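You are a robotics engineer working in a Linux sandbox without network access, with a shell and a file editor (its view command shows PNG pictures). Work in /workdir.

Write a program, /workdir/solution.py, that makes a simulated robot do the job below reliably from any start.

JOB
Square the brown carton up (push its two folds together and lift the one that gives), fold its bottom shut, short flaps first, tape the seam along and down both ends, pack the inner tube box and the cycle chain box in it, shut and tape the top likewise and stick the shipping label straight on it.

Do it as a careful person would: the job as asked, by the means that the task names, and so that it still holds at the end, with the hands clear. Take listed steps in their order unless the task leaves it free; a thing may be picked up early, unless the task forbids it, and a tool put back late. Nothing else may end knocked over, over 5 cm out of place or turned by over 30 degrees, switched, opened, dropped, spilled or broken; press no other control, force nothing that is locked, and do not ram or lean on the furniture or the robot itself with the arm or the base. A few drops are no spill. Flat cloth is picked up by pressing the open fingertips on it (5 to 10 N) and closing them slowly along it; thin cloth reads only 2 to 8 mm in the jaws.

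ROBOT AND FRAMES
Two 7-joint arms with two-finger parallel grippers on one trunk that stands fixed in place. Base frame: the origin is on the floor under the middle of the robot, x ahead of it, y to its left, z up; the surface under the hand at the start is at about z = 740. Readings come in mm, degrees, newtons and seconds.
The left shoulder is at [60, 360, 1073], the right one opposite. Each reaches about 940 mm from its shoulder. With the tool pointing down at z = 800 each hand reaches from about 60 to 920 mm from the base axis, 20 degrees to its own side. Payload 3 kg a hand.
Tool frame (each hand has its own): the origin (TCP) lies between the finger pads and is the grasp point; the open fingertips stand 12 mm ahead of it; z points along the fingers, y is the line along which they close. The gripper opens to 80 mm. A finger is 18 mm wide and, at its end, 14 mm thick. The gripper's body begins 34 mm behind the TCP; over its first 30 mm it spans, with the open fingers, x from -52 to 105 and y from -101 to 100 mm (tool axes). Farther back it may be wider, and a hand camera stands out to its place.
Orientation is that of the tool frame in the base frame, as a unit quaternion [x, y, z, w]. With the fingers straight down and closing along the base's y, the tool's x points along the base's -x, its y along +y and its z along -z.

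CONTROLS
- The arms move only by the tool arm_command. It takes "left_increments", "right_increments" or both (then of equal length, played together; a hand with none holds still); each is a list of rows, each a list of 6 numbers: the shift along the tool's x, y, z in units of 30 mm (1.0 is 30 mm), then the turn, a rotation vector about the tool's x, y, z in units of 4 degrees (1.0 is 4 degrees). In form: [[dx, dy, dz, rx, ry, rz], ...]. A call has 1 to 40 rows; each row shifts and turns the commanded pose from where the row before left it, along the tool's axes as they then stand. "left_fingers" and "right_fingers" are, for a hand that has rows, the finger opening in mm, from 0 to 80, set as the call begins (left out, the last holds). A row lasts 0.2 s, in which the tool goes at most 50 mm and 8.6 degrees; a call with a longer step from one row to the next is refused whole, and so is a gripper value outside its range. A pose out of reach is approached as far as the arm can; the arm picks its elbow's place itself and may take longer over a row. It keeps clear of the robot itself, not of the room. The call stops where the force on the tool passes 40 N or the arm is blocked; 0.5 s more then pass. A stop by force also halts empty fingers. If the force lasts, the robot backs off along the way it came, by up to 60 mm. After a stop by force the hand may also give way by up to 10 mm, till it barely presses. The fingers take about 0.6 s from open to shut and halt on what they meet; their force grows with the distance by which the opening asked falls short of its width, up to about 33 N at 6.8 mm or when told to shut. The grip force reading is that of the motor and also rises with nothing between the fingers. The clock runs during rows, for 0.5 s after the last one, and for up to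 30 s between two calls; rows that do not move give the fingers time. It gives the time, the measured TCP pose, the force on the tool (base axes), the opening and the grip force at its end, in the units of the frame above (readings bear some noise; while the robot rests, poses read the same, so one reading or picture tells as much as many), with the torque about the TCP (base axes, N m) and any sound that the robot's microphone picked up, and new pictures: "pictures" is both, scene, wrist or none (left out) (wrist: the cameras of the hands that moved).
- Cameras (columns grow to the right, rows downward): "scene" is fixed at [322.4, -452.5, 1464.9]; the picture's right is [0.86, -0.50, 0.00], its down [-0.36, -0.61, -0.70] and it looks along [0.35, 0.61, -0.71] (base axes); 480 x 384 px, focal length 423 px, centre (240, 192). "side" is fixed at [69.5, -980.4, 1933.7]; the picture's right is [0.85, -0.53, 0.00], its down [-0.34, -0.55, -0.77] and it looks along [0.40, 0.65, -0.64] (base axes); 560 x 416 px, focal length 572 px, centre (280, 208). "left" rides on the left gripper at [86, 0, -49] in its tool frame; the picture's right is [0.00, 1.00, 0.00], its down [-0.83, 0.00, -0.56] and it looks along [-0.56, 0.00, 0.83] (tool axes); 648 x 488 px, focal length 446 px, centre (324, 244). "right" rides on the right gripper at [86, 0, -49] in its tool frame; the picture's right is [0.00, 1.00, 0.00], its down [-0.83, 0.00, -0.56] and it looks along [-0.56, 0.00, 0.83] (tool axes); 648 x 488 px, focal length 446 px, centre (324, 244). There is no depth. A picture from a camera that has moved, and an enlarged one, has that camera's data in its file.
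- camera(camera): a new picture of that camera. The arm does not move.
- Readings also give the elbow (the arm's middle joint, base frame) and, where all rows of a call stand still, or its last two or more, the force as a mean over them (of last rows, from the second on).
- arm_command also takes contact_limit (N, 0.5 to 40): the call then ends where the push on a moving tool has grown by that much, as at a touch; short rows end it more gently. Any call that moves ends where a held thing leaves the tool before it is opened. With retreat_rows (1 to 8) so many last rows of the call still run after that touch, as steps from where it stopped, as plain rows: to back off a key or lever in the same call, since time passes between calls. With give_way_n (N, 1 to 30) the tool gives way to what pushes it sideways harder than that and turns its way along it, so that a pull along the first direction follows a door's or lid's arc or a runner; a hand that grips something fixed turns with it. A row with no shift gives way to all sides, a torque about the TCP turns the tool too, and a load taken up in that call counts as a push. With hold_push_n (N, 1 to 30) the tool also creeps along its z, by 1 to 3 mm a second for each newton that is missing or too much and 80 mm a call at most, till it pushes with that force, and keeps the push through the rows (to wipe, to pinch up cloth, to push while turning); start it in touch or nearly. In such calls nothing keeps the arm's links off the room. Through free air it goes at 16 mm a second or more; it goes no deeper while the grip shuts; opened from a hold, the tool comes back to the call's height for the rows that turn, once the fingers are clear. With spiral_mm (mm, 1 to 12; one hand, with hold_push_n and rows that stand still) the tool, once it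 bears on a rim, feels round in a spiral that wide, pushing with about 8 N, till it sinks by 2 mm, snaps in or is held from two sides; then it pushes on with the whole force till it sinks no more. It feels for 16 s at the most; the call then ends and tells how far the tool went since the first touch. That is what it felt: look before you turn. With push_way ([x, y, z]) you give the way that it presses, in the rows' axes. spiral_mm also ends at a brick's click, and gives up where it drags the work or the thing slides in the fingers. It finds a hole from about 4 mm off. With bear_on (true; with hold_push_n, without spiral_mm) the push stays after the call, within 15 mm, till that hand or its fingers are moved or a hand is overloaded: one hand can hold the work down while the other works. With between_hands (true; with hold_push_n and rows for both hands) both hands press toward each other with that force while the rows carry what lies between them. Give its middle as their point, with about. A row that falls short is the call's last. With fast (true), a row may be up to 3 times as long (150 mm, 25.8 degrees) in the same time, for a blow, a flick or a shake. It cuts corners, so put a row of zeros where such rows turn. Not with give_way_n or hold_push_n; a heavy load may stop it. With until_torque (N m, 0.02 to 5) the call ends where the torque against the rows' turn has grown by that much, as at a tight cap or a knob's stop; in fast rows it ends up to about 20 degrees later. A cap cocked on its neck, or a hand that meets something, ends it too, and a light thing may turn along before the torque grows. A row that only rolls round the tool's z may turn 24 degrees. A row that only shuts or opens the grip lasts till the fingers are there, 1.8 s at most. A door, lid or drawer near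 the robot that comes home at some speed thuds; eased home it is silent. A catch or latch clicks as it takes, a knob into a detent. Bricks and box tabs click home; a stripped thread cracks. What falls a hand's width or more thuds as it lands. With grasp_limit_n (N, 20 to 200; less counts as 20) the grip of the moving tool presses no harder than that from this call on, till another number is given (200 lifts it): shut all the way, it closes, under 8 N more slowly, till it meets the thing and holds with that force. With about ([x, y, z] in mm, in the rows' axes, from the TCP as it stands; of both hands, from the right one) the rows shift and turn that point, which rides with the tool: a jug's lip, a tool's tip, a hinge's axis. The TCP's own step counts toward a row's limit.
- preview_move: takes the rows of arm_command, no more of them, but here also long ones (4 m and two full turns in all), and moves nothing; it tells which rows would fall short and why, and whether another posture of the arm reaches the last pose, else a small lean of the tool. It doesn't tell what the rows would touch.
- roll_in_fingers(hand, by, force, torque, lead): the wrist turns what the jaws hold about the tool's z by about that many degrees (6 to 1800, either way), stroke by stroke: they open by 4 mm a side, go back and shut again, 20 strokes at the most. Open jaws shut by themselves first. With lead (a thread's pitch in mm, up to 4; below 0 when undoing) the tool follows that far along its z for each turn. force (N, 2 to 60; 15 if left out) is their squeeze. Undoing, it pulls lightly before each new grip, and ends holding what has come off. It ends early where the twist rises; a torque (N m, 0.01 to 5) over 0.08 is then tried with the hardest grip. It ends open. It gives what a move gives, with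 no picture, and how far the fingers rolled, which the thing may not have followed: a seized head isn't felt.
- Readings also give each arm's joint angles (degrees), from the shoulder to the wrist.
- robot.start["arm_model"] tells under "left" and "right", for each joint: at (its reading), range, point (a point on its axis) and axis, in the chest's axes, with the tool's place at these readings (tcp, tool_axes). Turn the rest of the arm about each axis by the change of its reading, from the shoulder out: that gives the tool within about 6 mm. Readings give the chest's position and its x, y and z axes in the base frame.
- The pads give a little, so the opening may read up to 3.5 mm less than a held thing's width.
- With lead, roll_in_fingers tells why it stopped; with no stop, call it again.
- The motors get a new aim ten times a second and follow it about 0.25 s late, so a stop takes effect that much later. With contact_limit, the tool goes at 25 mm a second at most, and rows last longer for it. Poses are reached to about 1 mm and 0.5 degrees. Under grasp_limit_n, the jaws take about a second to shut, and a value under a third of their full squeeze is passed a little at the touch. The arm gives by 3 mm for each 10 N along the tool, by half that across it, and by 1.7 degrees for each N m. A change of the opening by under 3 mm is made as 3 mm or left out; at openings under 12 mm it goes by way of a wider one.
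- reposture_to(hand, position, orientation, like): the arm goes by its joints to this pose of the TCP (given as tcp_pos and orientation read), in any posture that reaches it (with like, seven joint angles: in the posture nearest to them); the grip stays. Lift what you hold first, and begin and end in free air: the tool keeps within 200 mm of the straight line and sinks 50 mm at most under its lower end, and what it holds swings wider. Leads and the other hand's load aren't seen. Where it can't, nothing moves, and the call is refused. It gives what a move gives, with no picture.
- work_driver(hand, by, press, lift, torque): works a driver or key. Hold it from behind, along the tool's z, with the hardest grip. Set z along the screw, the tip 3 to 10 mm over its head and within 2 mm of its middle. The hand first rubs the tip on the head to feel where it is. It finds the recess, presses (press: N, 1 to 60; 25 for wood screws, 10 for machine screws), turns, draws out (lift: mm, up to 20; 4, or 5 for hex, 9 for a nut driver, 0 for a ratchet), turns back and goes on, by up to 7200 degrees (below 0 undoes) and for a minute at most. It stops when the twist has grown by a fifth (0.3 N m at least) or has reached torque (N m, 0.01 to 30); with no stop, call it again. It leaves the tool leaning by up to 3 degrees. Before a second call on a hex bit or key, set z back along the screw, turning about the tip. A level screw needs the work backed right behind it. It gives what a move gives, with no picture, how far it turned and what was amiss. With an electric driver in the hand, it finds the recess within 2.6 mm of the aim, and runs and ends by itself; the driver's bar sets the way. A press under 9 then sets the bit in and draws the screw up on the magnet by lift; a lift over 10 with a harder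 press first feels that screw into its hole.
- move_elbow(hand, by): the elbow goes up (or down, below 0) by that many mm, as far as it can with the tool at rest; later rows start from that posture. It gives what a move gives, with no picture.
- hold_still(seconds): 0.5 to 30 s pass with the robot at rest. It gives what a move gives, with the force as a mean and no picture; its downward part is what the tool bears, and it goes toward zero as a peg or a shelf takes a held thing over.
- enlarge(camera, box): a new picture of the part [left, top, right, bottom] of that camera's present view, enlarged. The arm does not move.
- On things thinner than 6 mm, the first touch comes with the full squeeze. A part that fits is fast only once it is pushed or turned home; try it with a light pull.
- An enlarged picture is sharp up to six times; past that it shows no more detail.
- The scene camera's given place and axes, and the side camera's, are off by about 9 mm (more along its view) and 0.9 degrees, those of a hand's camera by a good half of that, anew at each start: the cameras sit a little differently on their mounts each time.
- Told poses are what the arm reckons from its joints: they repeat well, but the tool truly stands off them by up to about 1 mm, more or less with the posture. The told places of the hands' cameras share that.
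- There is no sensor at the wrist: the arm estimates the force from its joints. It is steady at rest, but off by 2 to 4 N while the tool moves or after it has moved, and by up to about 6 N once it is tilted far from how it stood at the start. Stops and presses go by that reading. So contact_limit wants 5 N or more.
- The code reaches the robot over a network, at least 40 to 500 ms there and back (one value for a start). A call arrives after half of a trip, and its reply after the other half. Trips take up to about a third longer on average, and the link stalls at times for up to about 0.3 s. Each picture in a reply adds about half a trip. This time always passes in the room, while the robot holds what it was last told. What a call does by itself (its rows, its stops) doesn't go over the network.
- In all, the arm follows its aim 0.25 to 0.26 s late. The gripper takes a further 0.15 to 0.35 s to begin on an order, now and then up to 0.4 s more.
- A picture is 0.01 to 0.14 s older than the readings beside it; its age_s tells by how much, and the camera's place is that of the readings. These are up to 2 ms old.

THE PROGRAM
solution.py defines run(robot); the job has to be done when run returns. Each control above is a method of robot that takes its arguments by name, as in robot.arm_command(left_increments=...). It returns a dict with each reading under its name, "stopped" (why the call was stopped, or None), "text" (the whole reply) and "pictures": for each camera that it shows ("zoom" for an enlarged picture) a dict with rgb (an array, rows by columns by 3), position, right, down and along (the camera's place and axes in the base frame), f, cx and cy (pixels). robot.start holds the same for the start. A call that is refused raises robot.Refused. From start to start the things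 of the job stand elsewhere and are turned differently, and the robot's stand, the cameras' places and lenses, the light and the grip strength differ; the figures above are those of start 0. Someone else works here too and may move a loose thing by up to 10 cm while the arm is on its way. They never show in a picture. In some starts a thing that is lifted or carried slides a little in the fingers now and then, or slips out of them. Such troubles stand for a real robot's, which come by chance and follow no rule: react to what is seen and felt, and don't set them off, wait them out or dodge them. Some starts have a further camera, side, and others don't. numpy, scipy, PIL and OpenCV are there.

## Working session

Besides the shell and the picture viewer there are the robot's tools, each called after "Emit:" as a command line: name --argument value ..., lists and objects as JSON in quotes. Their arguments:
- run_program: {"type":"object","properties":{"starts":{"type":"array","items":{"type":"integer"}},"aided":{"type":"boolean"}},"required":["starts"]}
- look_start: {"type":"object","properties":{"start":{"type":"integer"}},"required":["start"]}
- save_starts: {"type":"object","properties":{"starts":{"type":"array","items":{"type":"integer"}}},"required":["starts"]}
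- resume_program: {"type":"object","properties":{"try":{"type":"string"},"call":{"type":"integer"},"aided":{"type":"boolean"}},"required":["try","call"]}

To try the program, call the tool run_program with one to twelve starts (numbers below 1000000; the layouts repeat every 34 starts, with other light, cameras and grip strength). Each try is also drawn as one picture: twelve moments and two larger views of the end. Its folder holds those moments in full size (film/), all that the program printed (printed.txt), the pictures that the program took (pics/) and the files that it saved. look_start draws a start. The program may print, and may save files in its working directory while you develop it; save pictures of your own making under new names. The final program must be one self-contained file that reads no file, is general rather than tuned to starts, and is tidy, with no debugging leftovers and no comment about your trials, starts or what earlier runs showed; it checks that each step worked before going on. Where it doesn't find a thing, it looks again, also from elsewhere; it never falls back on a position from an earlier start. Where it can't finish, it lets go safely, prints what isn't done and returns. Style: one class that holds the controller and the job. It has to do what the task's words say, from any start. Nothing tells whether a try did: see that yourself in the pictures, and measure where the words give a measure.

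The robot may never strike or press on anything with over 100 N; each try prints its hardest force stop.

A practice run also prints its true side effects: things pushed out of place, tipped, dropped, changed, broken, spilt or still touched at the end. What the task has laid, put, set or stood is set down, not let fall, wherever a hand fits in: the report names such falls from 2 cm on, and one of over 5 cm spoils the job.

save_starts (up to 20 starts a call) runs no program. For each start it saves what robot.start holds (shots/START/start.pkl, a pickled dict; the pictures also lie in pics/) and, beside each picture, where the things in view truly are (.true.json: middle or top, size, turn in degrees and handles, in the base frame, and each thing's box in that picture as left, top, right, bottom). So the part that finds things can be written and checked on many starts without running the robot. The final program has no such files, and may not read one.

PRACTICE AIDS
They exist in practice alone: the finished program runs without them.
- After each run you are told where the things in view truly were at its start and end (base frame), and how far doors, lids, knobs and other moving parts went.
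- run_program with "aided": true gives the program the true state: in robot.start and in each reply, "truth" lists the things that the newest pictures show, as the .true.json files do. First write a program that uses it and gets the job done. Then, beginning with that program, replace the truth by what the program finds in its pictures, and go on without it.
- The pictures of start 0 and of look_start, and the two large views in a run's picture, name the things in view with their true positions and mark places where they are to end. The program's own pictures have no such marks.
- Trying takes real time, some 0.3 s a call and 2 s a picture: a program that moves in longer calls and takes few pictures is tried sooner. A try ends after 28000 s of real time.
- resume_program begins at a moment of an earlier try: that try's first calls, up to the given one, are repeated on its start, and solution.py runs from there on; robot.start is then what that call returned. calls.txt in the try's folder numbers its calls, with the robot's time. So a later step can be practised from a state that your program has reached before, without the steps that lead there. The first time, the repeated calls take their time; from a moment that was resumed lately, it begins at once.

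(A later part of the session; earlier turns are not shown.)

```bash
        kinds = norm(tint[..., None, :] - np.log(table[::2] / table[1]) - TINTS).argmin(-1).astype(np.uint8)
        light = rgb[..., 1] / table[1]
        kinds[(light < 0.15) | ((kinds == KINDS.index("white")) & (light < 0.6))] = KINDS.index("dark")
        view = dict(hand=hand, kinds=kinds, light=light, tint=tint, f=picture["f"],
                    centre=vec(picture["cx"], picture["cy"]) - 0.5,
                    camera=frame(picture["position"], picture["along"], picture["right"]))
        in_the_way = [self.standing(OTHER[hand])]
        for side in HANDS:
            fingers = finger_balls(self.opening(side) - 5)
            in_the_way.append((carried(self.tool(side), fingers[:, :3]), fingers[:, 3] + 5))
        centres, radii = map(np.concatenate, zip(*in_the_way))
        depths = carried(inverse(view["camera"]), centres)[:, 2]
        for at, depth, radius in zip(self.project(view, centres), depths, radii):
            if depth > radius and norm(at) < 3000:
                cv2.circle(kinds, tuple(map(int, at)), int(1.2 * view["f"] * radius / depth), HIDDEN, -1)
        kinds[:3] = kinds[-3:] = kinds[:, :3] = kinds[:, -3:] = HIDDEN
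        return view

    def look(self, target, reach, count=2, slants=(0, -15), hands=HANDS):
        """Pictures of a point from well apart, taken about `reach` away."""
        views, used, waiting = [], [], []
        for hand in list(hands) * 3:
            if len(used) == count:
                break
            if hand in waiting:
                views += [self.snap(one) for one in waiting]
                waiting, self.busy = [], set()
            options = [(a, slant) for a in range(0, 360, 30) for slant in slants
                       if all(abs(wrap(a - b)) > 65 - 10 * len(used) for b in used)]
            scripts = [[{hand: [place(*target[:2], a, target[2]) @ spin(Y, slant) @ lean(
                vec(86 - reach * sind(31), 0, reach * cosd(31) - 49), -X, 0)]}] for a, slant in options]
            rated = self.rate(scripts)
            scores = np.array([score for score, _ in rated])
            for i in np.argsort(self.random.rand(len(scores)) - scores)[:3]:
                if scores[i] > 1 and self.bring(rated[i][1]):
                    used.append(options[i][0])
                    waiting.append(hand)
                    self.busy = set(waiting)
                    break
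        self.busy = set()
        if not used:
            raise RuntimeError("the arms find no way to look there")
        return views + [self.snap(hand) for hand in waiting]

    def project(self, view, points, mount=None):
        local = carried(inverse(view["camera"] @ (self.mounts[view["hand"]] if mount is None else mount)), points)
        return view["f"] * local[..., :2] / np.maximum(local[..., 2:], 1) + view["centre"]

    @staticmethod
    def pixels(image, at):
        at = np.clip(at + 0.5, 0, vec(*image.shape[1::-1]) - 1).astype(np.int32)
        return image[at[..., 1], at[..., 0]]

    def silhouette(self, view, parts):
        shape = np.zeros_like(view["kinds"])
        for part in np.clip(self.project(view, parts), -3000, 3000):
            cv2.fillConvexPoly(shape, cv2.convexHull(np.round(16 * part).astype(np.int32)), 1, shift=4)
        return shape > 0

    def match(self, views, marks, poses):
        """How well the pictures show the marks' colours (1 at best) for a thing at each pose."""
        total = np.zeros(len(poses))
        for points, colours in marks:
            cloud = carried(poses, points)
            kinds = np.array([self.pixels(view["kinds"], self.project(view, cloud)) for view in views])
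            seen = (kinds != HIDDEN).sum((0, 2))
            total += worth(colours, -0.4)[kinds].sum((0, 2)) / np.maximum(seen + 0.1 * len(points), 0.7 * len(points))
        return total / len(marks)

    def search(self, views, marks, near, radius, turn):
        """The pose on the table, within so far of `near`, at which the marks match best, and how well."""
        def grid(poses, radius, step, turn, angle):
            moves = patch((-radius, -radius, 0), (radius, radius, 0), step)
            poses = np.array([pose @ spin(Z, a) for pose in poses for a in np.arange(-turn, turn + 1, angle)])
            poses = np.repeat(poses[None], len(moves), 0)
            poses[..., :3, 3] += moves[:, None]
            return poses.reshape(-1, 4, 4)

        def best(poses, marks, count):
            scores = np.concatenate([self.match(views, marks, poses[i:i + 2000]) for i in range(0, len(poses), 2000)])
            scores -= (norm((poses - near)[:, :3, 3]) + 60 * norm((poses - near)[:, :3, 0])) / 20000
            order = np.argsort(-scores)[:count]
            return poses[order], scores[order]

        poses, points = grid([near], radius, 14, turn, 12), np.vstack([points for points, _ in marks])
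        poses = poses[(poses[:, :3, 3] @ self.edge[:3] > self.edge[3]) & (self.gap(carried(
            poses, corners(points.min(0), points.max(0))[::2]), 0, (self.room["left"], self.room["back"])) > -60)]
        if not len(poses):
            return near, -1.0
        few = [(points[::len(points) // 12 + 1], colours) for points, colours in marks]
        poses, scores = best(grid(best(best(poses, few, 1500)[0], marks, 6)[0], 8, 4, 6, 3), marks, 1)
        return poses[0], scores[0]

    def edges(self, view, parts, colours, reach):
        """Points on the outline of parts (each between two corners) for which the picture has an edge
        within `reach` pixels, where it has it, and how many points of the outline are in sight."""
        flat, pairs = np.clip(self.project(view, parts), -3000, 3000), []
        for i, part in enumerate(flat.astype(np.float32)):
            hull = cv2.convexHull(part, returnPoints=False)[:, 0]
            for a, b in zip(hull, np.roll(hull, -1)):
                count = min(int(norm(part[a] - part[b]) / 7), 60)
                pairs += [(i * len(part) + a, i * len(part) + b, (k + 0.5) / count) for k in range(count)]
        shape = self.silhouette(view, parts)
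        one, two, share = np.reshape(pairs, (-1, 3)).T
        one, two, flat, parts = one.astype(int), two.astype(int), flat.reshape(-1, 2), parts.reshape(-1, 3)
        at = self.project(view, parts[one] + share[:, None] * (parts[two] - parts[one]))
        outward = unit(flat[two] - flat[one]) @ np.array([[0, -1], [1, 0]])
        kinds = self.pixels(view["kinds"], at[:, None] + np.arange(-reach - 3.5, reach + 4)[:, None] * outward[:, None])
        in_sight = (~self.pixels(shape, at + 2 * outward) & ~self.pixels(shape, at + 5 * outward)
                    & (kinds[:, reach:reach + 8] != HIDDEN).all(1))
        drop = sliding_window_view(worth(colours, -0.7)[kinds], 8, 1) @ np.repeat([1, -1], 4) / 8
        drop -= np.abs(np.arange(-reach, reach + 1)) / (12 * reach)
        found = in_sight & (drop.max(1) > 0.6)
        seen = at + (drop.argmax(1) - reach)[:, None] * outward
        return [v[found] for v in (one, two, share[:, None], outward, seen)], in_sight.sum()

    def fit(self, views, model, colours, pose, numbers=(), play=(), calibrate=False):
        """Lay the outline that `model` gives for some numbers on the pictures' edges.

        Gives the pose, the numbers (each may stray by about its `play`) and the share of the outline
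        that lies on an edge. With `calibrate` the cameras' mounts are fitted too."""
        def unpack(x):
            mounts = dict(zip(HANDS, map(frame_of, x[-12:].reshape(2, 6)))) if calibrate else self.mounts
            return pose @ place(*x[:3], 0), numbers + x[4:4 + len(play)], mounts

        def misses(x):
            at, shape, mounts = unpack(x)
            points = carried(at, model(*shape)).reshape(-1, 3)
            return np.concatenate([
                np.sum((self.project(view, points[one] + share * (points[two] - points[one]), mounts[view["hand"]])
                        - seen) * outward, 1) + x[3] for view, ((one, two, share, outward, seen), _) in zip(views, found)])

        spread = np.r_[30, 30, 10, 0.3, play, [2, 2, 2, 0.25, 0.25, 0.25] * 2 * calibrate]
        numbers, x = np.array(numbers, float), np.zeros(len(spread))
        for reach in (16, 12, 8, 5, 4, 3):
            at, shape, self.mounts = unpack(x)
            found = [self.edges(view, carried(at, model(*shape)), colours, reach) for view in views]
            miss, step = misses(x), np.zeros(len(x))
            slopes = np.column_stack([(misses(x + d) - miss) * 100 for d in np.diag(spread) / 100])
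            for scale in (reach, reach / 2, reach / 3, reach / 3):
                weighted = slopes.T / (1 + ((miss + slopes @ step) / scale) ** 2)
                step = -np.linalg.solve(weighted @ slopes + np.eye(len(x)), weighted @ miss + x / spread)
            x = x + step * spread
        at, shape, self.mounts = unpack(x)
        return at, shape, np.sum(np.abs(misses(x)) < 2.5) / max(sum(count for _, count in found), 20)

    # ------------------------------------------------------------------ finding things

    def survey(self):
        """Look all round from above, find the room and the things, and calibrate both cameras."""
        views = []
        for height in (1180, 1260, 1120):
            self.move(right=[shift(Z * (height - self.tool("right")[2, 3])) @ self.aim["right"]])
            arm, q = self.arms["right"], self.joints("right")
            recent = [self.snap("right") for q[6] in np.linspace(arm["high"][6] - 14, arm["low"][6] + 14, 6)
                      if self.travel("right", q)]
            views += recent
            if not self.find_room(views):
                continue
            self.bench = self.tool("right")[:3, 3] * vec(1, 1, 0) + TABLE * Z
            self.at["carton"] = shift(self.bench)
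            if self.find_all(views) and self.find_carton(recent, [("on its side", 2)], 400, 96) > 0.2:
                recent += self.look(self.at["carton"][:3, 3], 490, 4)
                if self.fit(recent, self.carton, CARD, self.at["carton"], calibrate=True)[2] > 0.8:
                    self.find_room(views)
                    self.find_all(recent)
                    self.find_carton(recent, [("on its side", 2)], 14, 0)
                    self.bench = self.at["carton"][:3, 3]
                    return
                self.park("left")
                self.bring(self.rate([[{"right": [lean(self.bench + 440 * Z, -X, 0)]}]])[0][1] or {})
        missing = [name for name in LOOKS if name not in self.at]
        raise RuntimeError("the survey does not find the " + ", ".join(missing or ["flat carton"]))

    def find_room(self, views):
        """The table's front edge, and walls along its left and far edges."""
        ground = patch((0, -900, TABLE), (1500, 900, TABLE), 4).reshape(376, -1, 3)
        kinds = np.array([self.pixels(view["kinds"], self.project(view, ground)) for view in views])
        green = (kinds == KINDS.index("table")).any(0).astype(np.uint8)
        _, blobs, sizes, _ = cv2.connectedComponentsWithStats(cv2.morphologyEx(green, cv2.MORPH_OPEN, np.ones((7, 7))))
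        top = ground[np.isin(blobs, 1 + np.flatnonzero(sizes[1:, cv2.CC_STAT_AREA] > 1000))]
        if len(top) < 5000:
            return False
        yaws = np.arange(-70, 70, 0.25)
        depths = [np.ptp(np.percentile(top[::3] @ vec(cosd(a), sind(a), 0), (0.2, 99.8))) for a in yaws]
        ahead, left = spin(Z, yaws[np.argmin(depths)])[:3, :2].T
        self.edge = np.r_[ahead, np.percentile(top @ ahead, 0.2) - 2]
        self.room["back"] = np.r_[-ahead, -np.percentile(top @ ahead, 99.8)][None]
        self.room["left"] = np.r_[-left, -np.percentile(top @ left, 99.8)][None]
        return True

    def find_all(self, views):
        near = frame(self.bench, Z, self.edge[:3])
        found = [self.find(name, views, near, 560) for name in LOOKS if name != "leaflet"]
        if self.find("leaflet", views, near @ shift(280 * X), 300, 36):
            sheet = block(self.at["leaflet"] @ spin(Y, 35), (-3, -215, 0), (300, 215, 325))
            self.room["leaflet"] = np.vstack([sheet[[1, 3, 4]], [[0, 0, 1, TABLE + 270]]])
        return all(found)

    def find(self, name, views, near, radius, turn=180):
        looks = LOOKS[name]
        pose, score = self.search(views, looks["marks"], near, radius, turn)
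        if score > 0.45:
            fitted, _, share = self.fit(views, lambda: looks["outline"], looks["colours"], pose)
            self.mark(name, fitted if share > 0.45 else pose)
        return score > 0.45

    def mark(self, name, pose):
        self.at[name] = pose
        self.things[name] = [block(pose, low, high) for low, high in LOOKS[name]["boxes"]]

    def see(self, name):
        """Find a thing anew, at first from close by and then over more and more of the table."""
        for reach, radius in ((340, 120), (480, 220), (560, 560)):
            if self.find(name, self.look(carried(self.at[name], 40 * Z), reach), self.at[name], radius):
                return self.at[name]
        if not self.find(name, self.look(self.bench, 560, 4, (-15,)), self.at[name], 560):
            raise RuntimeError("the %s is not found" % name)
        return self.at[name]

    def carton(self):
        return carton_parts(self.attitude, self.under, self.shear, *self.flaps)

    def expect(self, pose, **state):
        """Take note of how the carton rests."""
        vars(self).update(state)
        self.at["carton"] = pose
        points = self.carton().reshape(-1, 3)
        self.things["carton"] = [block(pose, points.min(0), points.max(0))]

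    def find_carton(self, views, guesses, radius, turn):
        """Take the guess (attitude, shear) that explains the pictures best; gives how well it fits."""
        def cover(pose, numbers):
            parts = carried(pose, model(*numbers))
            return sum(worth(CARD, -1)[view["kinds"][self.silhouette(view, parts)]].sum() for view in views)

        results = []
        for attitude, shear in guesses:
            model = functools.partial(carton_parts, attitude, self.under)
            numbers = np.r_[shear, self.flaps]
            play = np.r_[np.clip(shear / 15, 0.5, 5), np.full(4, 3.0 if attitude == "standing" else 0.5)]
            pose = self.search(views, [(scatter(model(*numbers), 30), CARD)], self.at["carton"], radius, turn)[0]
            pose, numbers, share = self.fit(views, model, CARD, pose, numbers, play)
            if attitude == "standing":
                for i in range(1, 5):
                    tries = np.tile(numbers, (9, 1))
                    tries[1:, i] = np.arange(-15, 91, 15)
                    numbers = max(tries, key=lambda t: cover(pose, t) - 12 * abs(t[i] - numbers[i]))
                pose, numbers, share = self.fit(views, model, CARD, pose, numbers, play)
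            results.append((cover(pose, numbers), share, attitude, pose, numbers))
        _, share, attitude, pose, numbers = max(results, key=lambda result: result[0])
        if attitude in ("standing", "on its head") and abs(wrap(heading(pose) - 40)) > 90:
            pose, numbers = pose @ spin(Z, 180), numbers[[0, 2, 1, 4, 3]]
        if numbers[0] < 15 and self.slot_light(views, pose @ spin(Z, 180)) < self.slot_light(views, pose):
            pose = pose @ spin(Z, 180)
        return self.expect(pose, attitude=attitude, shear=numbers[0], flaps=numbers[1:]) or share

    def slot_light(self, views, pose):
        """How bright it is where the flat carton's upper layer would have its slots."""
        along = np.r_[np.arange(-110, -50, 6), np.arange(56, 116, 6)]
        points = carried(pose, np.array([[(x, y, 11) for x in np.arange(-44, -26, 1.5)] for y in along]))
        darkest = []
        for view in views:
            at = self.project(view, points)
            seen = (self.pixels(view["kinds"], at) != HIDDEN).all(1)
            light = self.pixels(view["light"], at)[seen]
            darkest += list(light.min(1) / light.max(1))
        return np.mean(darkest or [1])

    def see_carton(self):
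        """Look at the carton, first for the way it should rest now and then for any other."""
        expected = dict(pose=self.at["carton"], attitude=self.attitude, shear=self.shear, flaps=self.flaps)
        others = [(attitude, 90) for attitude in ATTITUDES if self.under or attitude != "on its head"]
        if not self.under:
            others += [("on its side", shear) for shear in (2, 25, 45, 68)]
        for reach in (490, 540, 600):
            views = self.look(carried(self.at["carton"], self.carton().mean((0, 1))), reach)
            self.follow_others(views)
            for guesses, radius, turn, enough in (([(self.attitude, self.shear)], 112, 36, 0.75),
                                                  (others, reach / 2, 180, 0.65)):
                if self.find_carton(views, guesses, radius, turn) > enough:
                    return views
                self.expect(**expected)
        raise RuntimeError("the carton is not made out")

    def follow_others(self, views):
        """Look for things that the pictures show to have left their places."""
        for name in self.things.keys() - {"carton"}:
            if self.match(views, LOOKS[name]["marks"], self.at[name][None])[0] < -0.2:
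                self.find(name, views, self.at[name], 126)

    def confirm(self, name, hands):
        """Make sure, from where the hands hover, that a thing has not been moved since it was seen."""
        pose = self.at[name]
        parts, colours = (self.carton(), CARD) if name == "carton" else (LOOKS[name]["outline"], LOOKS[name]["colours"])
        found = [self.edges(self.snap(hand), carried(pose, parts), colours, 10) for hand in hands]
        on_edge, in_sight = np.sum([(len(points[0]), count) for points, count in found], 0)
        if on_edge < 0.55 * (in_sight - 10) and distance(pose, self.doubted) > 8:
            self.doubted = pose
            raise RuntimeError("the %s is not where it was" % name)
EOF
python3 - <<'EOF'
def sub(p,*pairs):
    p='/workdir/src/'+p; s=open(p).read()
    for a,b in zip(pairs[::2],pairs[1::2]):
        assert s.count(a)==1,(p,a,s.count(a)); s=s.replace(a,b)
    open(p,'w').write(s)
open('/workdir/tools/ed.py','w').write('''def sub(p,*pairs):
    p='/workdir/src/'+p; s=open(p).read()
    for a,b in zip(pairs[::2],pairs[1::2]):
        assert s.count(a)==1,(p,a,s.count(a)); s=s.replace(a,b)
    open(p,'w').write(s)
def cut(p,a,b,new=''):
    p='/workdir/src/'+p; s=open(p).read(); i=s.index(a); j=s.index(b,i) if b else len(s); open(p,'w').write(s[:i]+new+s[j:])
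''')
sub('4_script.py',
'''    # ------------------------------------------------------------------ scripts''','''
    # ------------------------------------------------------------------ scripts''',
'''grasp, height):
        """Pinch a long flap of the lying carton, swing it upright and set it down."""
        outline = corners((-77, -112, 0), (77, 112, height))
''','''grasp, outline):
        """Pinch a long flap of the carton, swing it upright and set it down."""
''',
'''            {"fingers": {hand: 0}, "rest": 4},
            {hand: [pose @ grasp for pose in way] + [shift(30 * Z) @ standing @ grasp], "step": 20, "turn": 4},
            {hand: [shift(-4 * Z) @ standing @ grasp], "step": 5, "touch": 8},''',
'''            {"fingers": {hand: 0}, "rest": 5, "holds": hand},
            {hand: [pose @ grasp for pose in way] + [shift(30 * Z) @ standing @ grasp], "step": 20, "turn": 4},
            {hand: [shift(-4 * Z) @ standing @ grasp], "step": 5, "touch": 8},''',
'''    def long_flaps(folder, first):
        """One hand rolls each long flap over by its end; the other keeps down what is folded."""
        helper, end = OTHER[folder], Y if folder == "left" else -Y
''','''    def long_flaps(folder, first, angles=(0, 0)):
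        """One hand rolls each long flap over by its end; the other keeps down what is folded."""
        helper, end = OTHER[folder], Y if folder == "left" else -Y
        one, two = (int(angle) for angle in angles[::int(first[0])])
''',
'folder: [pinch(first, 0, 55)], "step": 20','folder: [pinch(first, one, 55)], "step": 20',
'''folder: [pinch(first, 0)], "step": 8},
            {"fingers": {folder: 0}, "rest": 4},
            {folder: roll(first, 0, 40), "step": 6},''','''folder: [pinch(first, one)], "step": 8},
            {"fingers": {folder: 0}, "rest": 4, "holds": folder},
            {folder: roll(first, one, 40), "step": 6},''',
'''[pinch(-first, 0, 55), pinch(-first, 0, 40)]''','''[pinch(-first, two, 55), pinch(-first, two, 40)]''',
'''            {folder: [pinch(-first, 0)], "step": 8},
            {"fingers": {folder: 0}, "rest": 4},
            {folder: roll(-first, 0, 68)''','''            {folder: [pinch(-first, two)], "step": 8},
            {"fingers": {folder: 0}, "rest": 4, "holds": folder},
            {folder: roll(-first, two, 68)''',
'''        return end @ shift(169 * Z) @ spin(X, 180), self.squeezing''','''        return spot @ shift(-35.5 * Y), self.squeezing''',
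'def taping(self, grasp, hold_at, slant, tilt):','def taping(self, hold_at, slant, tilt=20):',
'self.gun_at(*point) @ grasp','self.gun_at(*point) @ GUN_GRASP',
'holder(-5, step=6),','holder(-8, step=6, push=20),',
'gun((-120, -42, tilt), step=4),','gun((-120, -42, tilt), step=4, push=8),',
'gun((-104, 10, 10), step=4),','gun((-104, 10, 10), step=4, push=10),',
'''            steadier(20, step=20),
            steadier(-6, step=5),''','''            steadier(20, step=20),
            steadier(-6, step=5, push=24),''',
'gun((120, -10, -47), step=4),','gun((119, -10, -47), step=4, push=8),',
'gun((120, -45, -47), step=4),','gun((119, -45, -47), step=4),',
'gun((119, -45, -35), step=4, turn=2),','gun((118, -45, -35), step=4, turn=2),',
'''**steadier(20, 130))]
''','''**steadier(20, 130))]

    @staticmethod
    def packing(hand, grasp, release, width):
        """Take a box by its long sides, carry it over the flaps and let it go as low as the hand gets."""
        over = [shift(Z * (release[2, 3] + 105 - pose[2, 3])) @ pose for pose in (grasp, release)]
        return [
            {hand: [shift(110 * Z) @ grasp], "fingers": {hand: width + 18}},
            {hand: [grasp], "step": 10},
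            {"fingers": {hand: 0}, "rest": 7, "grip": 20, "holds": hand},
            {hand: over, "step": 20, "holds": hand},
            {hand: [release], "step": 10, "holds": hand},
            {"fingers": {hand: width + 10}, "rest": 4, "grip": 200},
            {hand: over[1:], "step": 20}]

    @staticmethod
    def peeling(hand, roll):
        """Pinch the end of the label that stands out of the feeder and draw it off, in its frame."""
        def go(*moves, **how):
            return dict(how, **{hand: [lean(vec(0, -54 - back, 78 + up), Y, 56) @ spin(Z, roll) for back, up in moves]})

        return [go((40, 70), fingers={hand: 44}), go((40, 0), step=10), go((0, 0), step=5),
                dict(fingers={hand: 0}, rest=6), go((50, 6), (100, 30), step=6), go((100, 150), step=12)]

    @staticmethod
    def labelling(hand, roll, side, way, slant):
        """Lay the hanging label down from its free end on one half of the top, in the top's frame.

        The other hand, leaning toward `way`, keeps the carton still by the other half."""
        def go(*points, **how):
            return dict(how, **{hand: [lean(vec(37 * side, 57 - back, up), Y, angle) @ spin(Z, roll)
                                       for back, up, angle in points]})

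        def hold(*heights, **how):
            return dict(how, **{OTHER[hand]: [lean(vec(-45 * side, 70, h), way, slant) @ shift(-12.6 * Z)
                                              for h in heights]})

        arc = [(107 * cosd(a) - (48 - a) / 20, 107 * sind(a), np.interp(a, [12, 30], [46, 56]))
               for a in (48, 42, 36, 30, 24, 19, 14.5)]
        return [dict(go((72, 150, 56), step=12, turn=3), **hold(150)), hold(20, fingers={OTHER[hand]: 0}, step=15),
                hold(-5, step=5, push=14), go((72, 90, 56), step=10), go(*arc, step=4),
                dict(fingers={hand: 16}, rest=5), go((125, 28, 46), step=4), go((160, 42, 46), step=6),
                dict(go((170, 120, 46), step=15), **hold(120))]

    @staticmethod
    def pressing_label(hand, way, slant):
        """Press the label down with spread fingers, stretch by stretch, in its frame."""
        def at(along, up):
            return lean(vec(0, along, 75 + up), way, slant) @ shift(-12.6 * Z)

        script = [{hand: [at(46, 110)], "fingers": {hand: 30}}]
        for along in (46, 23, 0, -23, -46):
            script += [{hand: [at(along, 14)], "step": 15}, {hand: [at(along, -5)], "step": 5, "push": 11},
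                       {hand: [at(along, 14)], "step": 10}]
        return script + [{hand: [at(-46, 110)], "step": 20}]
''')
EOF
python3 - <<'EOF'
import sys; sys.path.insert(0,'/workdir/tools')
from ed import *
cut('5_job.py','    def closing_spots','    # ------------------------------------------------------------------ the job','''    def rim(self):
        return UPRIGHT if self.under else UPTURNED

    def closing_spots(self):
        raised, later = shift(self.rim() * Z), self.taping_spots()[:3]
        return self.best_spots(self.spots((-15, 0, 15, 30), (90, 125), (85, 120)), [
            lambda spot: [placed(spot @ raised, self.short_flaps())],
            lambda spot: [placed(spot @ raised, self.long_flaps(*v)) for v in FOLDS],
            lambda spot: [script for _, script in self.turns(spot, later)]], keep=(30, 16, 6))[0]

    def taping_spots(self):
        raised = shift((self.rim() + 6) * Z)
        spots = self.spots((55, 70, 85, 100, 115), (90, 125), (85, 120))
        if not self.under:
            rated = self.rate([self.laying_down(spot, spot, -45)[1] for spot in spots], ("carton",))
            spots = spots[[score > 2 for score, _ in rated]]
        self.load["right"] = GUN_BALLS
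        spots = self.best_spots(spots, [
            lambda spot: [[step for step in placed(spot @ raised, self.taping(*HOLDS[0])) if "left" not in step]],
            lambda spot: [placed(spot @ raised, self.taping(*hold)) for hold in HOLDS]],
            self.far_left(spots), keep=(40, 10))[0]
        self.load["right"] = NO_BALLS
        return spots

    def playable(self, scripts, load=NO_BALLS):
        self.load["right"] = load
        rated = self.rate(scripts, ("carton",))
        self.load["right"] = NO_BALLS
        return max(score for score, _ in rated) > 0

''')
cut('5_job.py','''        costs, ways, spots, slants = zip''',None,'''        costs, ways, spots, slants = zip(*options)
        chosen = self.work("slide the carton", "carton", list(map(self.sliding, ways, spots, slants)), np.array(costs))
        self.expect(ways[chosen][-1] @ to_middle)

    def square_up(self):
        """Square the carton where it lies, or else slide it toward a place with room for that."""
        from_middle = shift(-FLAT / 2 * X)
        flat = self.at["carton"] @ shift(-(110 + 75 * cosd(self.shear)) * X)
        goals = self.spots(np.arange(-160, -55, 12), (FLAT / 2 + 15, 121), (FLAT / 2 + 15, 58), 24)
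        goals, scores = self.best_spots(
            goals, [lambda spot: [placed(spot @ from_middle, self.squaring())]],
            [distance(goal @ from_middle, flat) / 60 for goal in goals], keep=(4,))
        script = placed(flat, self.squaring())
        if self.shear < 15 and (self.rate([script], ("carton",))[0][0] < min(scores[0] - 3, 7 - self.tries)
                                or self.inside_edge(flat @ inverse(from_middle), (FLAT / 2 + 10, 52)) < 0):
            return self.slide_flat(flat, goals)
        self.work("square the carton", "carton", [script])
        self.expect(flat @ shift(vec(268, 0, 0)) @ shift(-75 * cosd(77) * X), shear=77)

    def stand_up(self):
        """Take the open carton by a long flap and stand it where its flaps can be folded."""
        parts = carried(self.at["carton"], self.carton())
        lying = self.at["carton"] @ ATTITUDES[self.attitude]
        lying[:3, 3] = parts[:4].mean((0, 1)) - lying[:3, 2] * (self.rim() - 42)
        parts, options = carried(inverse(lying), parts), []
        for spot in self.closing_spots()[:4]:
            for hand, flap, way, slant, turn in itertools.product(HANDS, parts[4:6], (Y, -Y), (0, 22), (0, 180)):
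                grasp, standing = lean(flap.mean(0) + 25 * Z, way, slant), spot @ spin(Z, turn)
                if (lying[:3, :3] @ grasp[:3, 2])[2] < 0.1 and np.trace(lying[:3, :3].T @ standing[:3, :3]) > -0.5:
                    options.append((standing, self.standing_up(hand, lying, standing, grasp, parts.reshape(-1, 3))))
        self.carry("stand the carton up", options, "standing")

    def carry(self, what, options, attitude):
        ends, scripts = zip(*options)
        self.expect(ends[self.work(what, "carton", scripts)], attitude=attitude)

    def fold_short_flaps(self):
        script = placed(self.at["carton"] @ shift(self.rim() * Z), self.short_flaps())
        if not self.playable([script]):
            return self.stand_up()
        self.work("fold the short flaps", "carton", [script])
        self.shear, self.flaps = 90, np.r_[self.flaps[:2], 69, 69]

    def fold_long_flaps(self):
        scripts = [placed(self.at["carton"] @ shift(self.rim() * Z), self.long_flaps(hand, first, self.flaps[:2]))
                   for hand, first in FOLDS if first[0] * (self.flaps[0] - self.flaps[1]) > -15]
        if not self.playable(scripts):
            return self.stand_up()
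        self.work("fold the long flaps", "carton", scripts)
        self.shear, self.flaps = 90, vec(53, 53, 80, 80)

    def turns(self, start, spots):
        return [(spot, self.turning(start, spot @ spin(Z, turn), self.rim(), vec(side, 1, 0), slant))
                for spot in spots for turn, side, slant in ((0, 1, 0), (180, -1, 0), (0, 1, 20))]

    def tape(self):
        """Tape the seam, or else first turn the carton so that the gun can run along it."""
        top = self.at["carton"] @ shift((self.rim() + 6) * Z)
        scripts = [placed(top, self.taping(*hold, tilt)) for hold in HOLDS for tilt in (20, 10, 30)]
        if not self.playable(scripts, GUN_BALLS):
            return self.carry("turn the carton", self.turns(self.at["carton"], self.taping_spots()), "standing")
        self.take_gun()
        try:
            self.sounds = []
            self.work("tape the seam", "carton", scripts, 0.2 * np.arange(len(scripts)), ("left",))
            self.flaps, self.taped = np.full(4, 90.0), self.sounds.count("rip") > 12 and "snap" in self.sounds
        finally:
            if self.holds("right"):
                self.put_gun_down()

    def take_gun(self):
        grasp = self.see("tape gun") @ GUN_GRASP
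        self.work("take the tape gun", "tape gun", [[
            dict(right=[shift(110 * Z) @ grasp], fingers=dict(right=60)), dict(right=[grasp], step=12),
            dict(fingers=dict(right=0), rest=5, holds="right")]])
        if self.gun_place is None:
            self.gun_place = self.at["tape gun"]
        self.load["right"] = GUN_BALLS
        del self.things["tape gun"]
        self.play([dict(right=[shift(200 * Z) @ grasp], step=20, holds="right")])

    def put_gun_down(self):
        grasp = self.gun_place @ GUN_GRASP
        self.at["tape gun"] = self.gun_place
        script = [dict(right=[shift(h * Z) @ grasp for h in (200, 20)], step=20, holds="right"),
                  dict(right=[grasp], step=4), dict(fingers=dict(right=50), rest=4),
                  dict(right=[shift(120 * Z) @ grasp], step=20)]
        self.prepare("put the tape gun back", [script], ignore=("table",))
        self.play(script)
        self.load["right"] = NO_BALLS
        self.mark("tape gun", self.gun_place)
        self.confirm("tape gun", ["right"])
        self.gun_place = None

    def return_gun(self):
        """Bring a gun that got out of the hand back to its place."""
        if not self.holds("right"):
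            if distance(self.see("tape gun"), self.gun_place) < 30:
                self.gun_place = None
                return
            self.take_gun()
        self.put_gun_down()

    def turn_over(self):
        """Lay the carton, its bottom taped, on an end wall, from where it can be stood upright."""
        if not self.under:
            self.attitude, self.under, self.flaps, self.taped = "on its head", 90, np.zeros(4), False
        start = self.at["carton"]
        spots = self.spots((70, 90, 110), (90, 100), (85, 92), 50)
        spots = spots[np.argsort([distance(spot, start) for spot in spots])[:30]]
        self.carry("lay the carton down",
                   [self.laying_down(start, spot, roll) for spot in spots for roll in (-60, -45, -30)], "on its end")

    def pack(self):
        name = self.to_pack[0]
        _, _, width, height = GOODS[name]
        box, carton = self.see(name), self.at["carton"]
        taken = [carried(inverse(carton), self.at[other][:3, 3])[1] for other in GOODS if other not in self.to_pack]
        options = []
        for hand, turn, along, slant, half, side in itertools.product(
                HANDS, (0, 180), (0, -22, 22), (0, -20), (0, 180), [-np.sign(taken[0])] if taken else (1, -1)):
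            grasp = spin(Z, turn) @ lean(vec(along, 0, height - 4), X, slant)
            inside = carton @ shift(vec(0, 37 * side, 7)) @ spin(Z, half)
            release = inside @ shift(Z * (131 - height)) @ grasp
            options.append((abs(along) / 8 - slant / 4, inside, self.packing(hand, box @ grasp, release, width)))
        costs, places, scripts = zip(*options)
        inside = places[self.work("pack the " + name, name, scripts, np.array(costs), also="carton")]
        del self.things[name]
        views = self.look(carried(inside, 60 * Z), 420, 1, (30, 22))
        if not self.find(name, views, inside, 70):
            raise RuntimeError("the %s is not seen in the carton" % name)
        del self.things[name]
        self.to_pack.pop(0)

    def stick_label(self):
        label, top = self.see("label"), self.at["carton"] @ shift((UPRIGHT + 6) * Z)
        options = [(hand, placed(label, self.peeling(hand, roll)),
                    placed(top @ spin(Z, turn), self.labelling(hand, roll, side, way * vec(side, 1, 1), slant)))
                   for hand in HANDS for roll in (90, -90) for turn in (0, 180) for side in (1, -1)
                   for way, slant in ((X, 0), (X, 30), (-Y, 30), (X - Y, 45))]
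        chosen = self.prepare("stick the label on", [peel + lay for _, peel, lay in options], ignore=("carton", "label"))
        hand, peel, lay = options[chosen]
        self.confirm("label", [hand])
        self.confirm("carton", [OTHER[hand]])
        self.play(peel + lay)
        self.labelled = True

    def press_label(self):
        views = self.look(carried(self.at["carton"], 95 * Z), 380)
        looks = LOOKS["label"]
        pose, score = self.search(views, looks["marks"][:1], self.at["carton"] @ shift(20 * Z), 56, 24)
        if score < 0.6:
            self.labelled = False
            raise RuntimeError("the label is not seen on the carton")
        pose = self.fit(views, lambda: looks["outline"], looks["colours"], pose)[0]
        self.work("press the label down", "carton", [
            placed(pose, self.pressing_label(hand, way, 0)) for hand in HANDS for way in (Y, -Y)])
        self.pressed = True
        if abs(wrap(heading(pose) - heading(self.at["carton"]), 180)) > 8:
            print("Not done: the label is not straight.")

    def work(self, what, thing, scripts, costs=0.0, eyes=HANDS, also=None):
        """Play the best of some scripts on a thing, if that is still in its place; gives its number."""
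        chosen = self.prepare(what, scripts, costs, (thing, also))
        self.confirm(thing, [hand for hand in eyes if hand in scripts[chosen][0]])
        self.play(scripts[chosen])
        return chosen

    def next_step(self):
        """What the job needs next, by how the carton was last seen."""
        side = "top" if self.under else "bottom"
        if self.gun_place is not None:
            return "putting the tape gun back", self.return_gun
        if self.attitude == "on its head" or (self.taped and not self.under):
            return "turning the carton over", self.turn_over
        if self.attitude != "standing":
            if abs(self.shear - 90) > 40:
                return "squaring the carton", self.square_up
            return "standing the carton up, %s uppermost" % side, self.stand_up
        if self.under and self.to_pack:
            return "packing the " + self.to_pack[0], self.pack
        if min(self.flaps[2:]) < 40 and max(self.flaps[:2]) < 30:
            return "folding the %s's short flaps" % side, self.fold_short_flaps
        if min(self.flaps[:2]) < 30:
            return "folding the %s's long flaps" % side, self.fold_long_flaps
        if not self.taped:
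            return "taping the " + side, self.tape
        if not self.labelled:
            return "sticking the label on", self.stick_label
        return ("pressing the label down", self.press_label) if not self.pressed else None

    def run(self):
        tried, what = collections.Counter(), "finding the things"
        try:
            self.survey()
            while self.next_step():
                what, step = self.next_step()
                self.tries = tried[what] = tried[what] + 1
                if self.tries > 6:
                    raise RuntimeError("it failed again and again")
                try:
                    step()
                except (RuntimeError, self.robot.Refused) as trouble:
                    print("While %s, %s; looking again." % (what, trouble))
                if not self.pressed and not self.holds("right"):
                    self.see_carton()
            print("The job is done.")
        except (RuntimeError, self.robot.Refused) as trouble:
            print("Not done: %s and what follows it (%s)." % (what, trouble))
''')
sub('2_arm.py','        self.gun_place = None ','        self.tries = 0                                   # at the present step\n        self.gun_place = None ')
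EOF
cat > src/dev.py <<'EOF'

# ======================= development harness =======================
import pickle, base64, time, traceback, zlib
np.set_printoptions(precision=1, suppress=True, linewidth=170)
def xyz(T): return '(%.0f,%.0f|%.1f)'%(*T[:2,3],heading(T))
class Counted:
    def __init__(s,r,n=0): s.r=r; s.n=n; s.start=r.start; s.Refused=r.Refused; s.truth={}; s.last=None; s.eat(r.start)
    def eat(s,a):
        for t in a.get('truth',[]): s.truth[t['name'].replace('brown carton ','').replace('brown carton','carton')]=dict(t,n=s.n)
    def __getattr__(s,k):
        def f(**kw):
            s.n+=1; a=getattr(s.r,k)(**kw)
            if a.get('pictures'): s.eat(a); s.last=a
            return a
        return f
TRUE={'tape gun':'red tape gun','label':'shipping label'}
class Dev(CartonPacker):
    verbose=1; stop_at=None; record=True
    def state(s): return {k:v for k,v in s.__dict__.items() if k not in('robot','reading','verbose','stop_at')}
    def save(s,tag):
        pickle.dump((s.robot.n,s.state(),s.robot.truth),open('ck_%s.pkl'%tag,'wb'))
    def show(s,tag=''):
        print(tag,'#%d'%s.robot.n,*['%s %s F%s o%.0f'%(h[0].upper(),np.round(s.tool(h)[:3,3]).astype(int),np.round(s.force(h)).astype(int),s.opening(h)) for h in HANDS],len(s.sounds) or '')
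    def move(s,**k):
        try: CartonPacker.move(s,**k)
        except RuntimeError: s.show('   !stop'); raise
        if s.verbose>1: s.show('   '+''.join('%s%s'%(h[0],np.round(s.aim[h][:3,3]-s.tool(h)[:3,3]).astype(int)) for h in HANDS if h in k))
    def push(s,hand,force,way,before):
        f0=(before-s.force(hand))@way; o=CartonPacker.push(s,hand,force,way,before); print('[%s %.0f>%.0f %+.0fmm]'%(hand[0],f0,(before-s.force(hand))@way,o[:3,3]@way),end=''); return o
    def snap(s,hand):
        v=CartonPacker.snap(s,hand); v['n']=s.robot.n
        if s.record:
            p=s.robot.last['pictures'][hand]
            pickle.dump(dict(hand=hand,n=s.robot.n,pic={k:(cv2.imencode('.png',x)[1] if k=='rgb' else x) for k,x in p.items()},reading={k:x for k,x in s.reading.items() if k not in('pictures','text','truth')},truth=s.robot.last.get('truth'),state={k:x for k,x in s.state().items() if k not in('arms','random')}),open('view_%04d.pkl'%s.robot.n,'wb'))
        return v
    def prepare(s,what,scripts,costs=0.0,ignore=()):
        t=time.process_time(); rate=s.rate; got=[]
        def spy(*a,**k):
            r=rate(*a,**k); got.append(r); return r
        s.rate=spy
        try: i=CartonPacker.prepare(s,what,scripts,costs,ignore)
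        except RuntimeError: print('  FAILED',what,np.sort([x for x,_ in got[0]])[::-1][:5]); s.why(scripts[np.argmax([x for x,_ in got[0]])],ignore); raise
        finally: del s.rate
        if s.verbose: print('  %s: %d/%d score %.0f #%d'%(what,i,len(scripts),got[0][i][0],s.robot.n),end=' ')
        return i
    def why(s,script,ignore=('carton',)):
        line=timeline(script); best={}
        for h,w in line.items():
            held=np.vstack([s.hand_balls(h)]); c=carried(w,held[:,:3]); o=h+':'
            for k,pl in {**{k:[v] for k,v in s.room.items()},**s.things}.items():
                g=s.gap(c,held[:,3],pl)
                if k not in ignore and g.min()<25: o+=' %s %.0f@%d'%(k,g.min(),g.argmin())
            f=s.postures(h,[w],40,list(s.room)+list(s.things),(np.zeros((1,3)),vec(0)))[0]
            if f:
                sc,q=f[0]; a=s.arms[h]; m=np.minimum(q-a['low'],a['high']-q); m[:,3]=np.minimum(m[:,3],q[:,3]-35); k,j=np.unravel_index(m.argmin(),m.shape); g=s.own_gap(*s.balls(h,q))
                o+=' | arm %.0f q%d %.0f@%d/%d own %.0f@%d miss %.0f'%(sc,j+1,m.min(),k,len(w),g.min(),g.argmin(),norm(s.forward(h,q)[0][:,:3,3]-w[:,:3,3]).max()); best[h]=q
            else: o+=' | no posture'
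            print('   ',o)
        if len(best)==2:
            g=s.apart(*(s.balls(h,q) for h,q in best.items())); L=16; g[:,L:,L:]=99; print('    pair %.0f'%g.min(),np.unravel_index(g.argmin(),g.shape))
    def true_carton(s,n0):
        T={k:t for k,t in s.robot.truth.items() if t['n']>n0}
        if not T: return ''
        P=carried(s.at['carton'],s.carton()); C=P.mean(1); e=[]
        for k,t in T.items():
            if k=='carton' or k.endswith('wall'): d=t['centre']-C[:4]; e.append(d[norm(d).argmin()])
        return ' err %s'%np.mean(e,0) if e else '' , ' '.join('%s=%.0f'%(''.join(w[0] if w!='back' else 'K' for w in n.split()),t['now']) for n,t in sorted(T.items()) if 'now' in t and ('flap' not in n or 2<abs(t['now'])<88) and n not in ('back wall',))
    def find_carton(s,views,guesses,radius,turn):
        q=CartonPacker.find_carton(s,views,guesses,radius,turn)
        print('\n    C q%.2f'%q,s.attitude,xyz(s.at['carton']),'sh %.0f'%s.shear,np.round(s.flaps).astype(int),*s.true_carton(min(v['n'] for v in views)-1),'#%d'%s.robot.n); return q
    def find(s,name,views,near,radius,turn=180):
        ok=CartonPacker.find(s,name,views,near,radius,turn); t=s.robot.truth.get(TRUE.get(name,name))
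        if not ok: print('<%s?>'%name,end='')
        elif t: T=place(*t['centre'][:2],t['yaw']); print('<%s %s %.1f>'%(name[:5],(inverse(T)@s.at[name])[:2,3],wrap(heading(s.at[name])-heading(T),180 if name in GOODS else 360)),end='')
        return ok
    def edges(s,view,parts,colours,reach):
        r=CartonPacker.edges(s,view,parts,colours,reach)
        if reach==10: print('{%d/%d}'%(len(r[0][0]),r[1]),end='')
        return r
    def next_step(s):
        r=CartonPacker.next_step(s)
        if r and getattr(s,'told',None)!=s.robot.n:
            s.told=s.robot.n; s.save(s.robot.n); print('== %s #%d t%.0f cpu%.0f'%(r[0],s.robot.n,s.reading['clock'],time.process_time()))
            if s.stop_at and s.stop_at in r[0]: raise KeyboardInterrupt
        return r
    def survey(s):
        if 'carton' not in s.at: CartonPacker.survey(s)
def run(robot):
    r=Counted(robot)
    if 'arm_model' not in r.start: r.start=dict(pickle.loads(zlib.decompress(base64.b64decode(START))),**r.start)
    if STATE:
        r.n,d,tr=pickle.loads(zlib.decompress(base64.b64decode(STATE))); r.truth=dict(tr,**r.truth)
        if 'left_tcp_pos' not in r.start: r.start=dict(r.start,**robot.hold_still(seconds=0.5)); r.n+=1
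    b=Dev(r)
    if STATE: b.__dict__.update(d); b.told=None; b.load={h:GUN_BALLS if len(v) else NO_BALLS for h,v in b.load.items()}
    try: main(b)
    except KeyboardInterrupt: pass
    except Exception:
        print(''.join(traceback.format_exc().splitlines(True)[-9:])[-900:]); b.show(); print(b.reading['text'][-300:]); r.camera(camera='side')
EOF
cat > tools/fake.py <<'EOF'
# kinematics-only robot: fake.py layouts...  (runs the planning of the whole job with perfect outcomes)
import sys,glob,os,io,contextlib
os.environ['OMP_NUM_THREADS']=os.environ['OPENBLAS_NUM_THREADS']='1'
sys.path.insert(0,'/workdir/tools')
import lays
exec(''.join(open(f).read() for f in sorted(glob.glob('/workdir/src/[0-9]*.py')))+open('/workdir/src/dev.py').read())
class FakeRobot:
    class Refused(Exception): pass
    def __init__(s,n): s.start=lays.start(n); s.now={k:v for k,v in s.start.items() if k!='pictures'}; s.now['text']=''; s.k=CartonPacker(s); s.n=0
    def set(s,h,q):
        T=s.k.forward(h,q)[0][0]; s.now=dict(s.now,**{h+'_tcp_pos':T[:3,3],h+'_orientation':Rotation.from_matrix(T[:3,:3]).as_quat(),h+'_joint angles':q[0]}); s.k.reading=s.now
    def arm_command(s,**kw):
        s.n+=1
        for h in HANDS:
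            if h+'_increments' in kw:
                T=s.k.tool(h); q=s.k.joints(h)[None]
                for r in np.array(kw[h+'_increments']):
                    D=shift(r[:3]*30); D[:3,:3]=Rotation.from_rotvec(r[3:]*4,degrees=True).as_matrix(); T=T@D
                    if r.any(): q,e=s.k.solve(h,T,q,2); assert e[0]<3,'fell short'
                s.set(h,s.k.solve(h,T,q,4)[0]); s.now[h+'_opening']=max(3,kw.get(h+'_fingers',s.now[h+'_opening']))
        return s.now
    def reposture_to(s,hand,like,**k): s.n+=1; s.set(hand,np.array([like])); return s.now
    def hold_still(s,**k): return s.now
    def camera(s,**k): return s.now
class Fake(Dev):
    def snap(s,hand): s.robot.n+=2; return hand
    def survey(s): s.look(s.bench,490,4)
    def follow_others(s,v): pass
    def confirm(s,*a): pass
    def push(s,*a): return np.eye(4)
    def save(s,t): pass
    def holds(s,h): return s.asked[h]==0 and (s.inplay or s.load[h] is GUN_BALLS)
    inplay=False
    def play(s,sc):
        s.inplay=True; Dev.play(s,sc); s.inplay=False; s.sounds=['rip']*16+['snap']
    def find(s,name,views,near,*a):
        s.mark(name,near); s.log+='' if len(views)>1 or a[0]==70 else ' [1view]'; return True
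    def search(s,v,m,near,*a): return near@shift(37*X),1
    def fit(s,v,m,c,pose): return pose,(),1
    def find_carton(s,views,*a):
        P=s.at['carton']
        if s.attitude=='standing' and abs(wrap(heading(P)-40))>90: P=P@spin(Z,180)
        s.expect(P); s.log+='' if len(views)>1 else ' [1view]'
        if s.tab(P) not in s.log[-70:]: s.log+=' '+s.tab(P)
        return 1
    def next_step(s): return CartonPacker.next_step(s)
    def tab(s,P): return '(%.0f,%.0f|%.0f)'%(*(inverse(s.table)@P)[:2,3],heading(P))
    def prepare(s,what,*a,**k):
        f=io.StringIO()
        try:
            with contextlib.redirect_stdout(f): i=Dev.prepare(s,what,*a,**k)
        except RuntimeError: s.log+=f.getvalue().strip(); raise KeyboardInterrupt
        sc=float(f.getvalue().split('score')[-1].split()[0])
        if sc<LOW: s.log+=' %s:%.0f'%(what[:4].strip(),sc)
        return i
LOW=int(os.environ.get('LOW',99))
BASE={1:(-425,-525),3:(-425,-575),6:(-425,-525),8:(-375,-525),18:(-425,-525),23:(-425,-525),32:(-475,-525)}
def make(n):
    T=lays.truth(n); b=Fake(FakeRobot(n)); b.log=''
    if 'red tape gun' in T: g=T['red tape gun']; F=place(*g['centre'][:2],g['yaw']-5)@shift(vec(-227,758,0))
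    else: F=place(*-vec(*BASE[n]),0)
    b.table=F; big=lambda lo,hi:block(F,lo,hi)
    b.room['left']=big((-3e3,8,0),(3e3,99,3e3))[[4]]; b.room['back']=big((708,0,0),(999,1,1))[[3]]; b.edge=-big((13,0,0),(99,1,1))[3]
    L=F@shift(vec(457,-440,0))@spin(Z,-2)
    b.room['leaflet']=np.vstack([block(L@spin(Y,35),(-3,-280,0),(300,280,325))[[1,3,4]],[[0,0,1,1010]]])
    for k in ('inner tube box','cycle chain box','label','tape gun'):
        t=T.get(TRUE.get(k,k)) or dict(centre=carried(F,vec(227,-758,29)),yaw=heading(F)+5); b.mark(k,place(*t['centre'][:2],t['yaw']))
    c=T['brown carton inside']; b.expect(place(*c['top'][:2],c['yaw'])@shift(vec(75,40,0))); b.bench=b.at['carton'][:3,3]
    return b
def one(n):
    b=make(n); t=time.process_time(); f=io.StringIO()
    try:
        with contextlib.redirect_stdout(f): b.run()
    except KeyboardInterrupt: pass
    except Exception as e: b.log+=' !! '+''.join(traceback.format_exc().splitlines(True)[-5:])
    return '%d #%d %.0fs%s %s'%(n,b.robot.n,time.process_time()-t,b.log,f.getvalue().strip().replace('The job is done.','OK'))
if __name__=='__main__':
    from multiprocessing import Pool
    for r in Pool(2).imap(one,[int(a) for a in sys.argv[1:]] or range(34)): print(r,flush=True)
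EOF
python3 tools/fake.py 9 0 12 29
```

```text
9 #377 50s slid:12 (198,-475|-136) squa:20 (151,-521|-136) stan:13 (235,-515|-15) fold:19 fold:17 turn:20 (155,-475|85) take:19 tape:18 put:19 lay:15 (163,-463|110) stan:19 (99,-475|0) pack:1 pack:19 fold:20 fold:12 turn:19 (195,-475|85) take:19 tape:12 put:19FAILED stick the label on [-18.8 -18.9 -18.9 -18.9 -99. ]
    left: table 21@2 | arm 1 q5 2@2/28 own 105@3 miss 0
    right: | arm 19 q4 21@14/28 own 200@0 miss 0
    pair -40 (np.int64(18), np.int64(22), np.int64(10)) 
0 #375 45s slid:12 (198,-497|-136) squa:16 (151,-543|-136) stan:19 (185,-465|-15) fold:19 fold:17 turn:19 (141,-465|85) take:20 tape:19 put:19 lay:11 (142,-475|90) stan:19 (105,-505|0) pack:9 pack:19 fold:17 fold:12 turn:20 (141,-505|85) take:20 tape:12 put:19FAILED stick the label on [-99. -99. -99. -99. -99.]
    left: table 21@2 left -71@8 | arm -608 q4 -25@30/33 own -34@5 miss 64
    right: | arm 18 q2 24@25/33 own 175@20 miss 0
    pair 16 (np.int64(20), np.int64(6), np.int64(10)) 
12 #222 30s slid:18 (75,-478|-147) slid:17 (90,-478|-136) squa:7 (89,-544|-136) stan:19 (160,-371|15) fold:19 fold:13 turn:17 (169,-455|85) take:18 tape:11 put:18 lay:12 (164,-473|90) stan:6 !!   File "<string>", line 357, in move
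  File "/workdir/tools/fake.py", line 19, in arm_command
    if r.any(): q,e=s.k.solve(h,T,q,2); assert e[0]<3,'fell short'
                                               ^^^^^^
AssertionError: fell short
 
29 #212 23s slid:13 (75,-496|-136) squa:5 (74,-562|-136) stan:18 (168,-399|15) fold:19 fold:12 turn:12 (152,-484|100) turn:18 turn:20 (152,-428|100) turn:20 turn:20 turn:20 Not done: taping the bottom and what follows it (it failed again and again).
```

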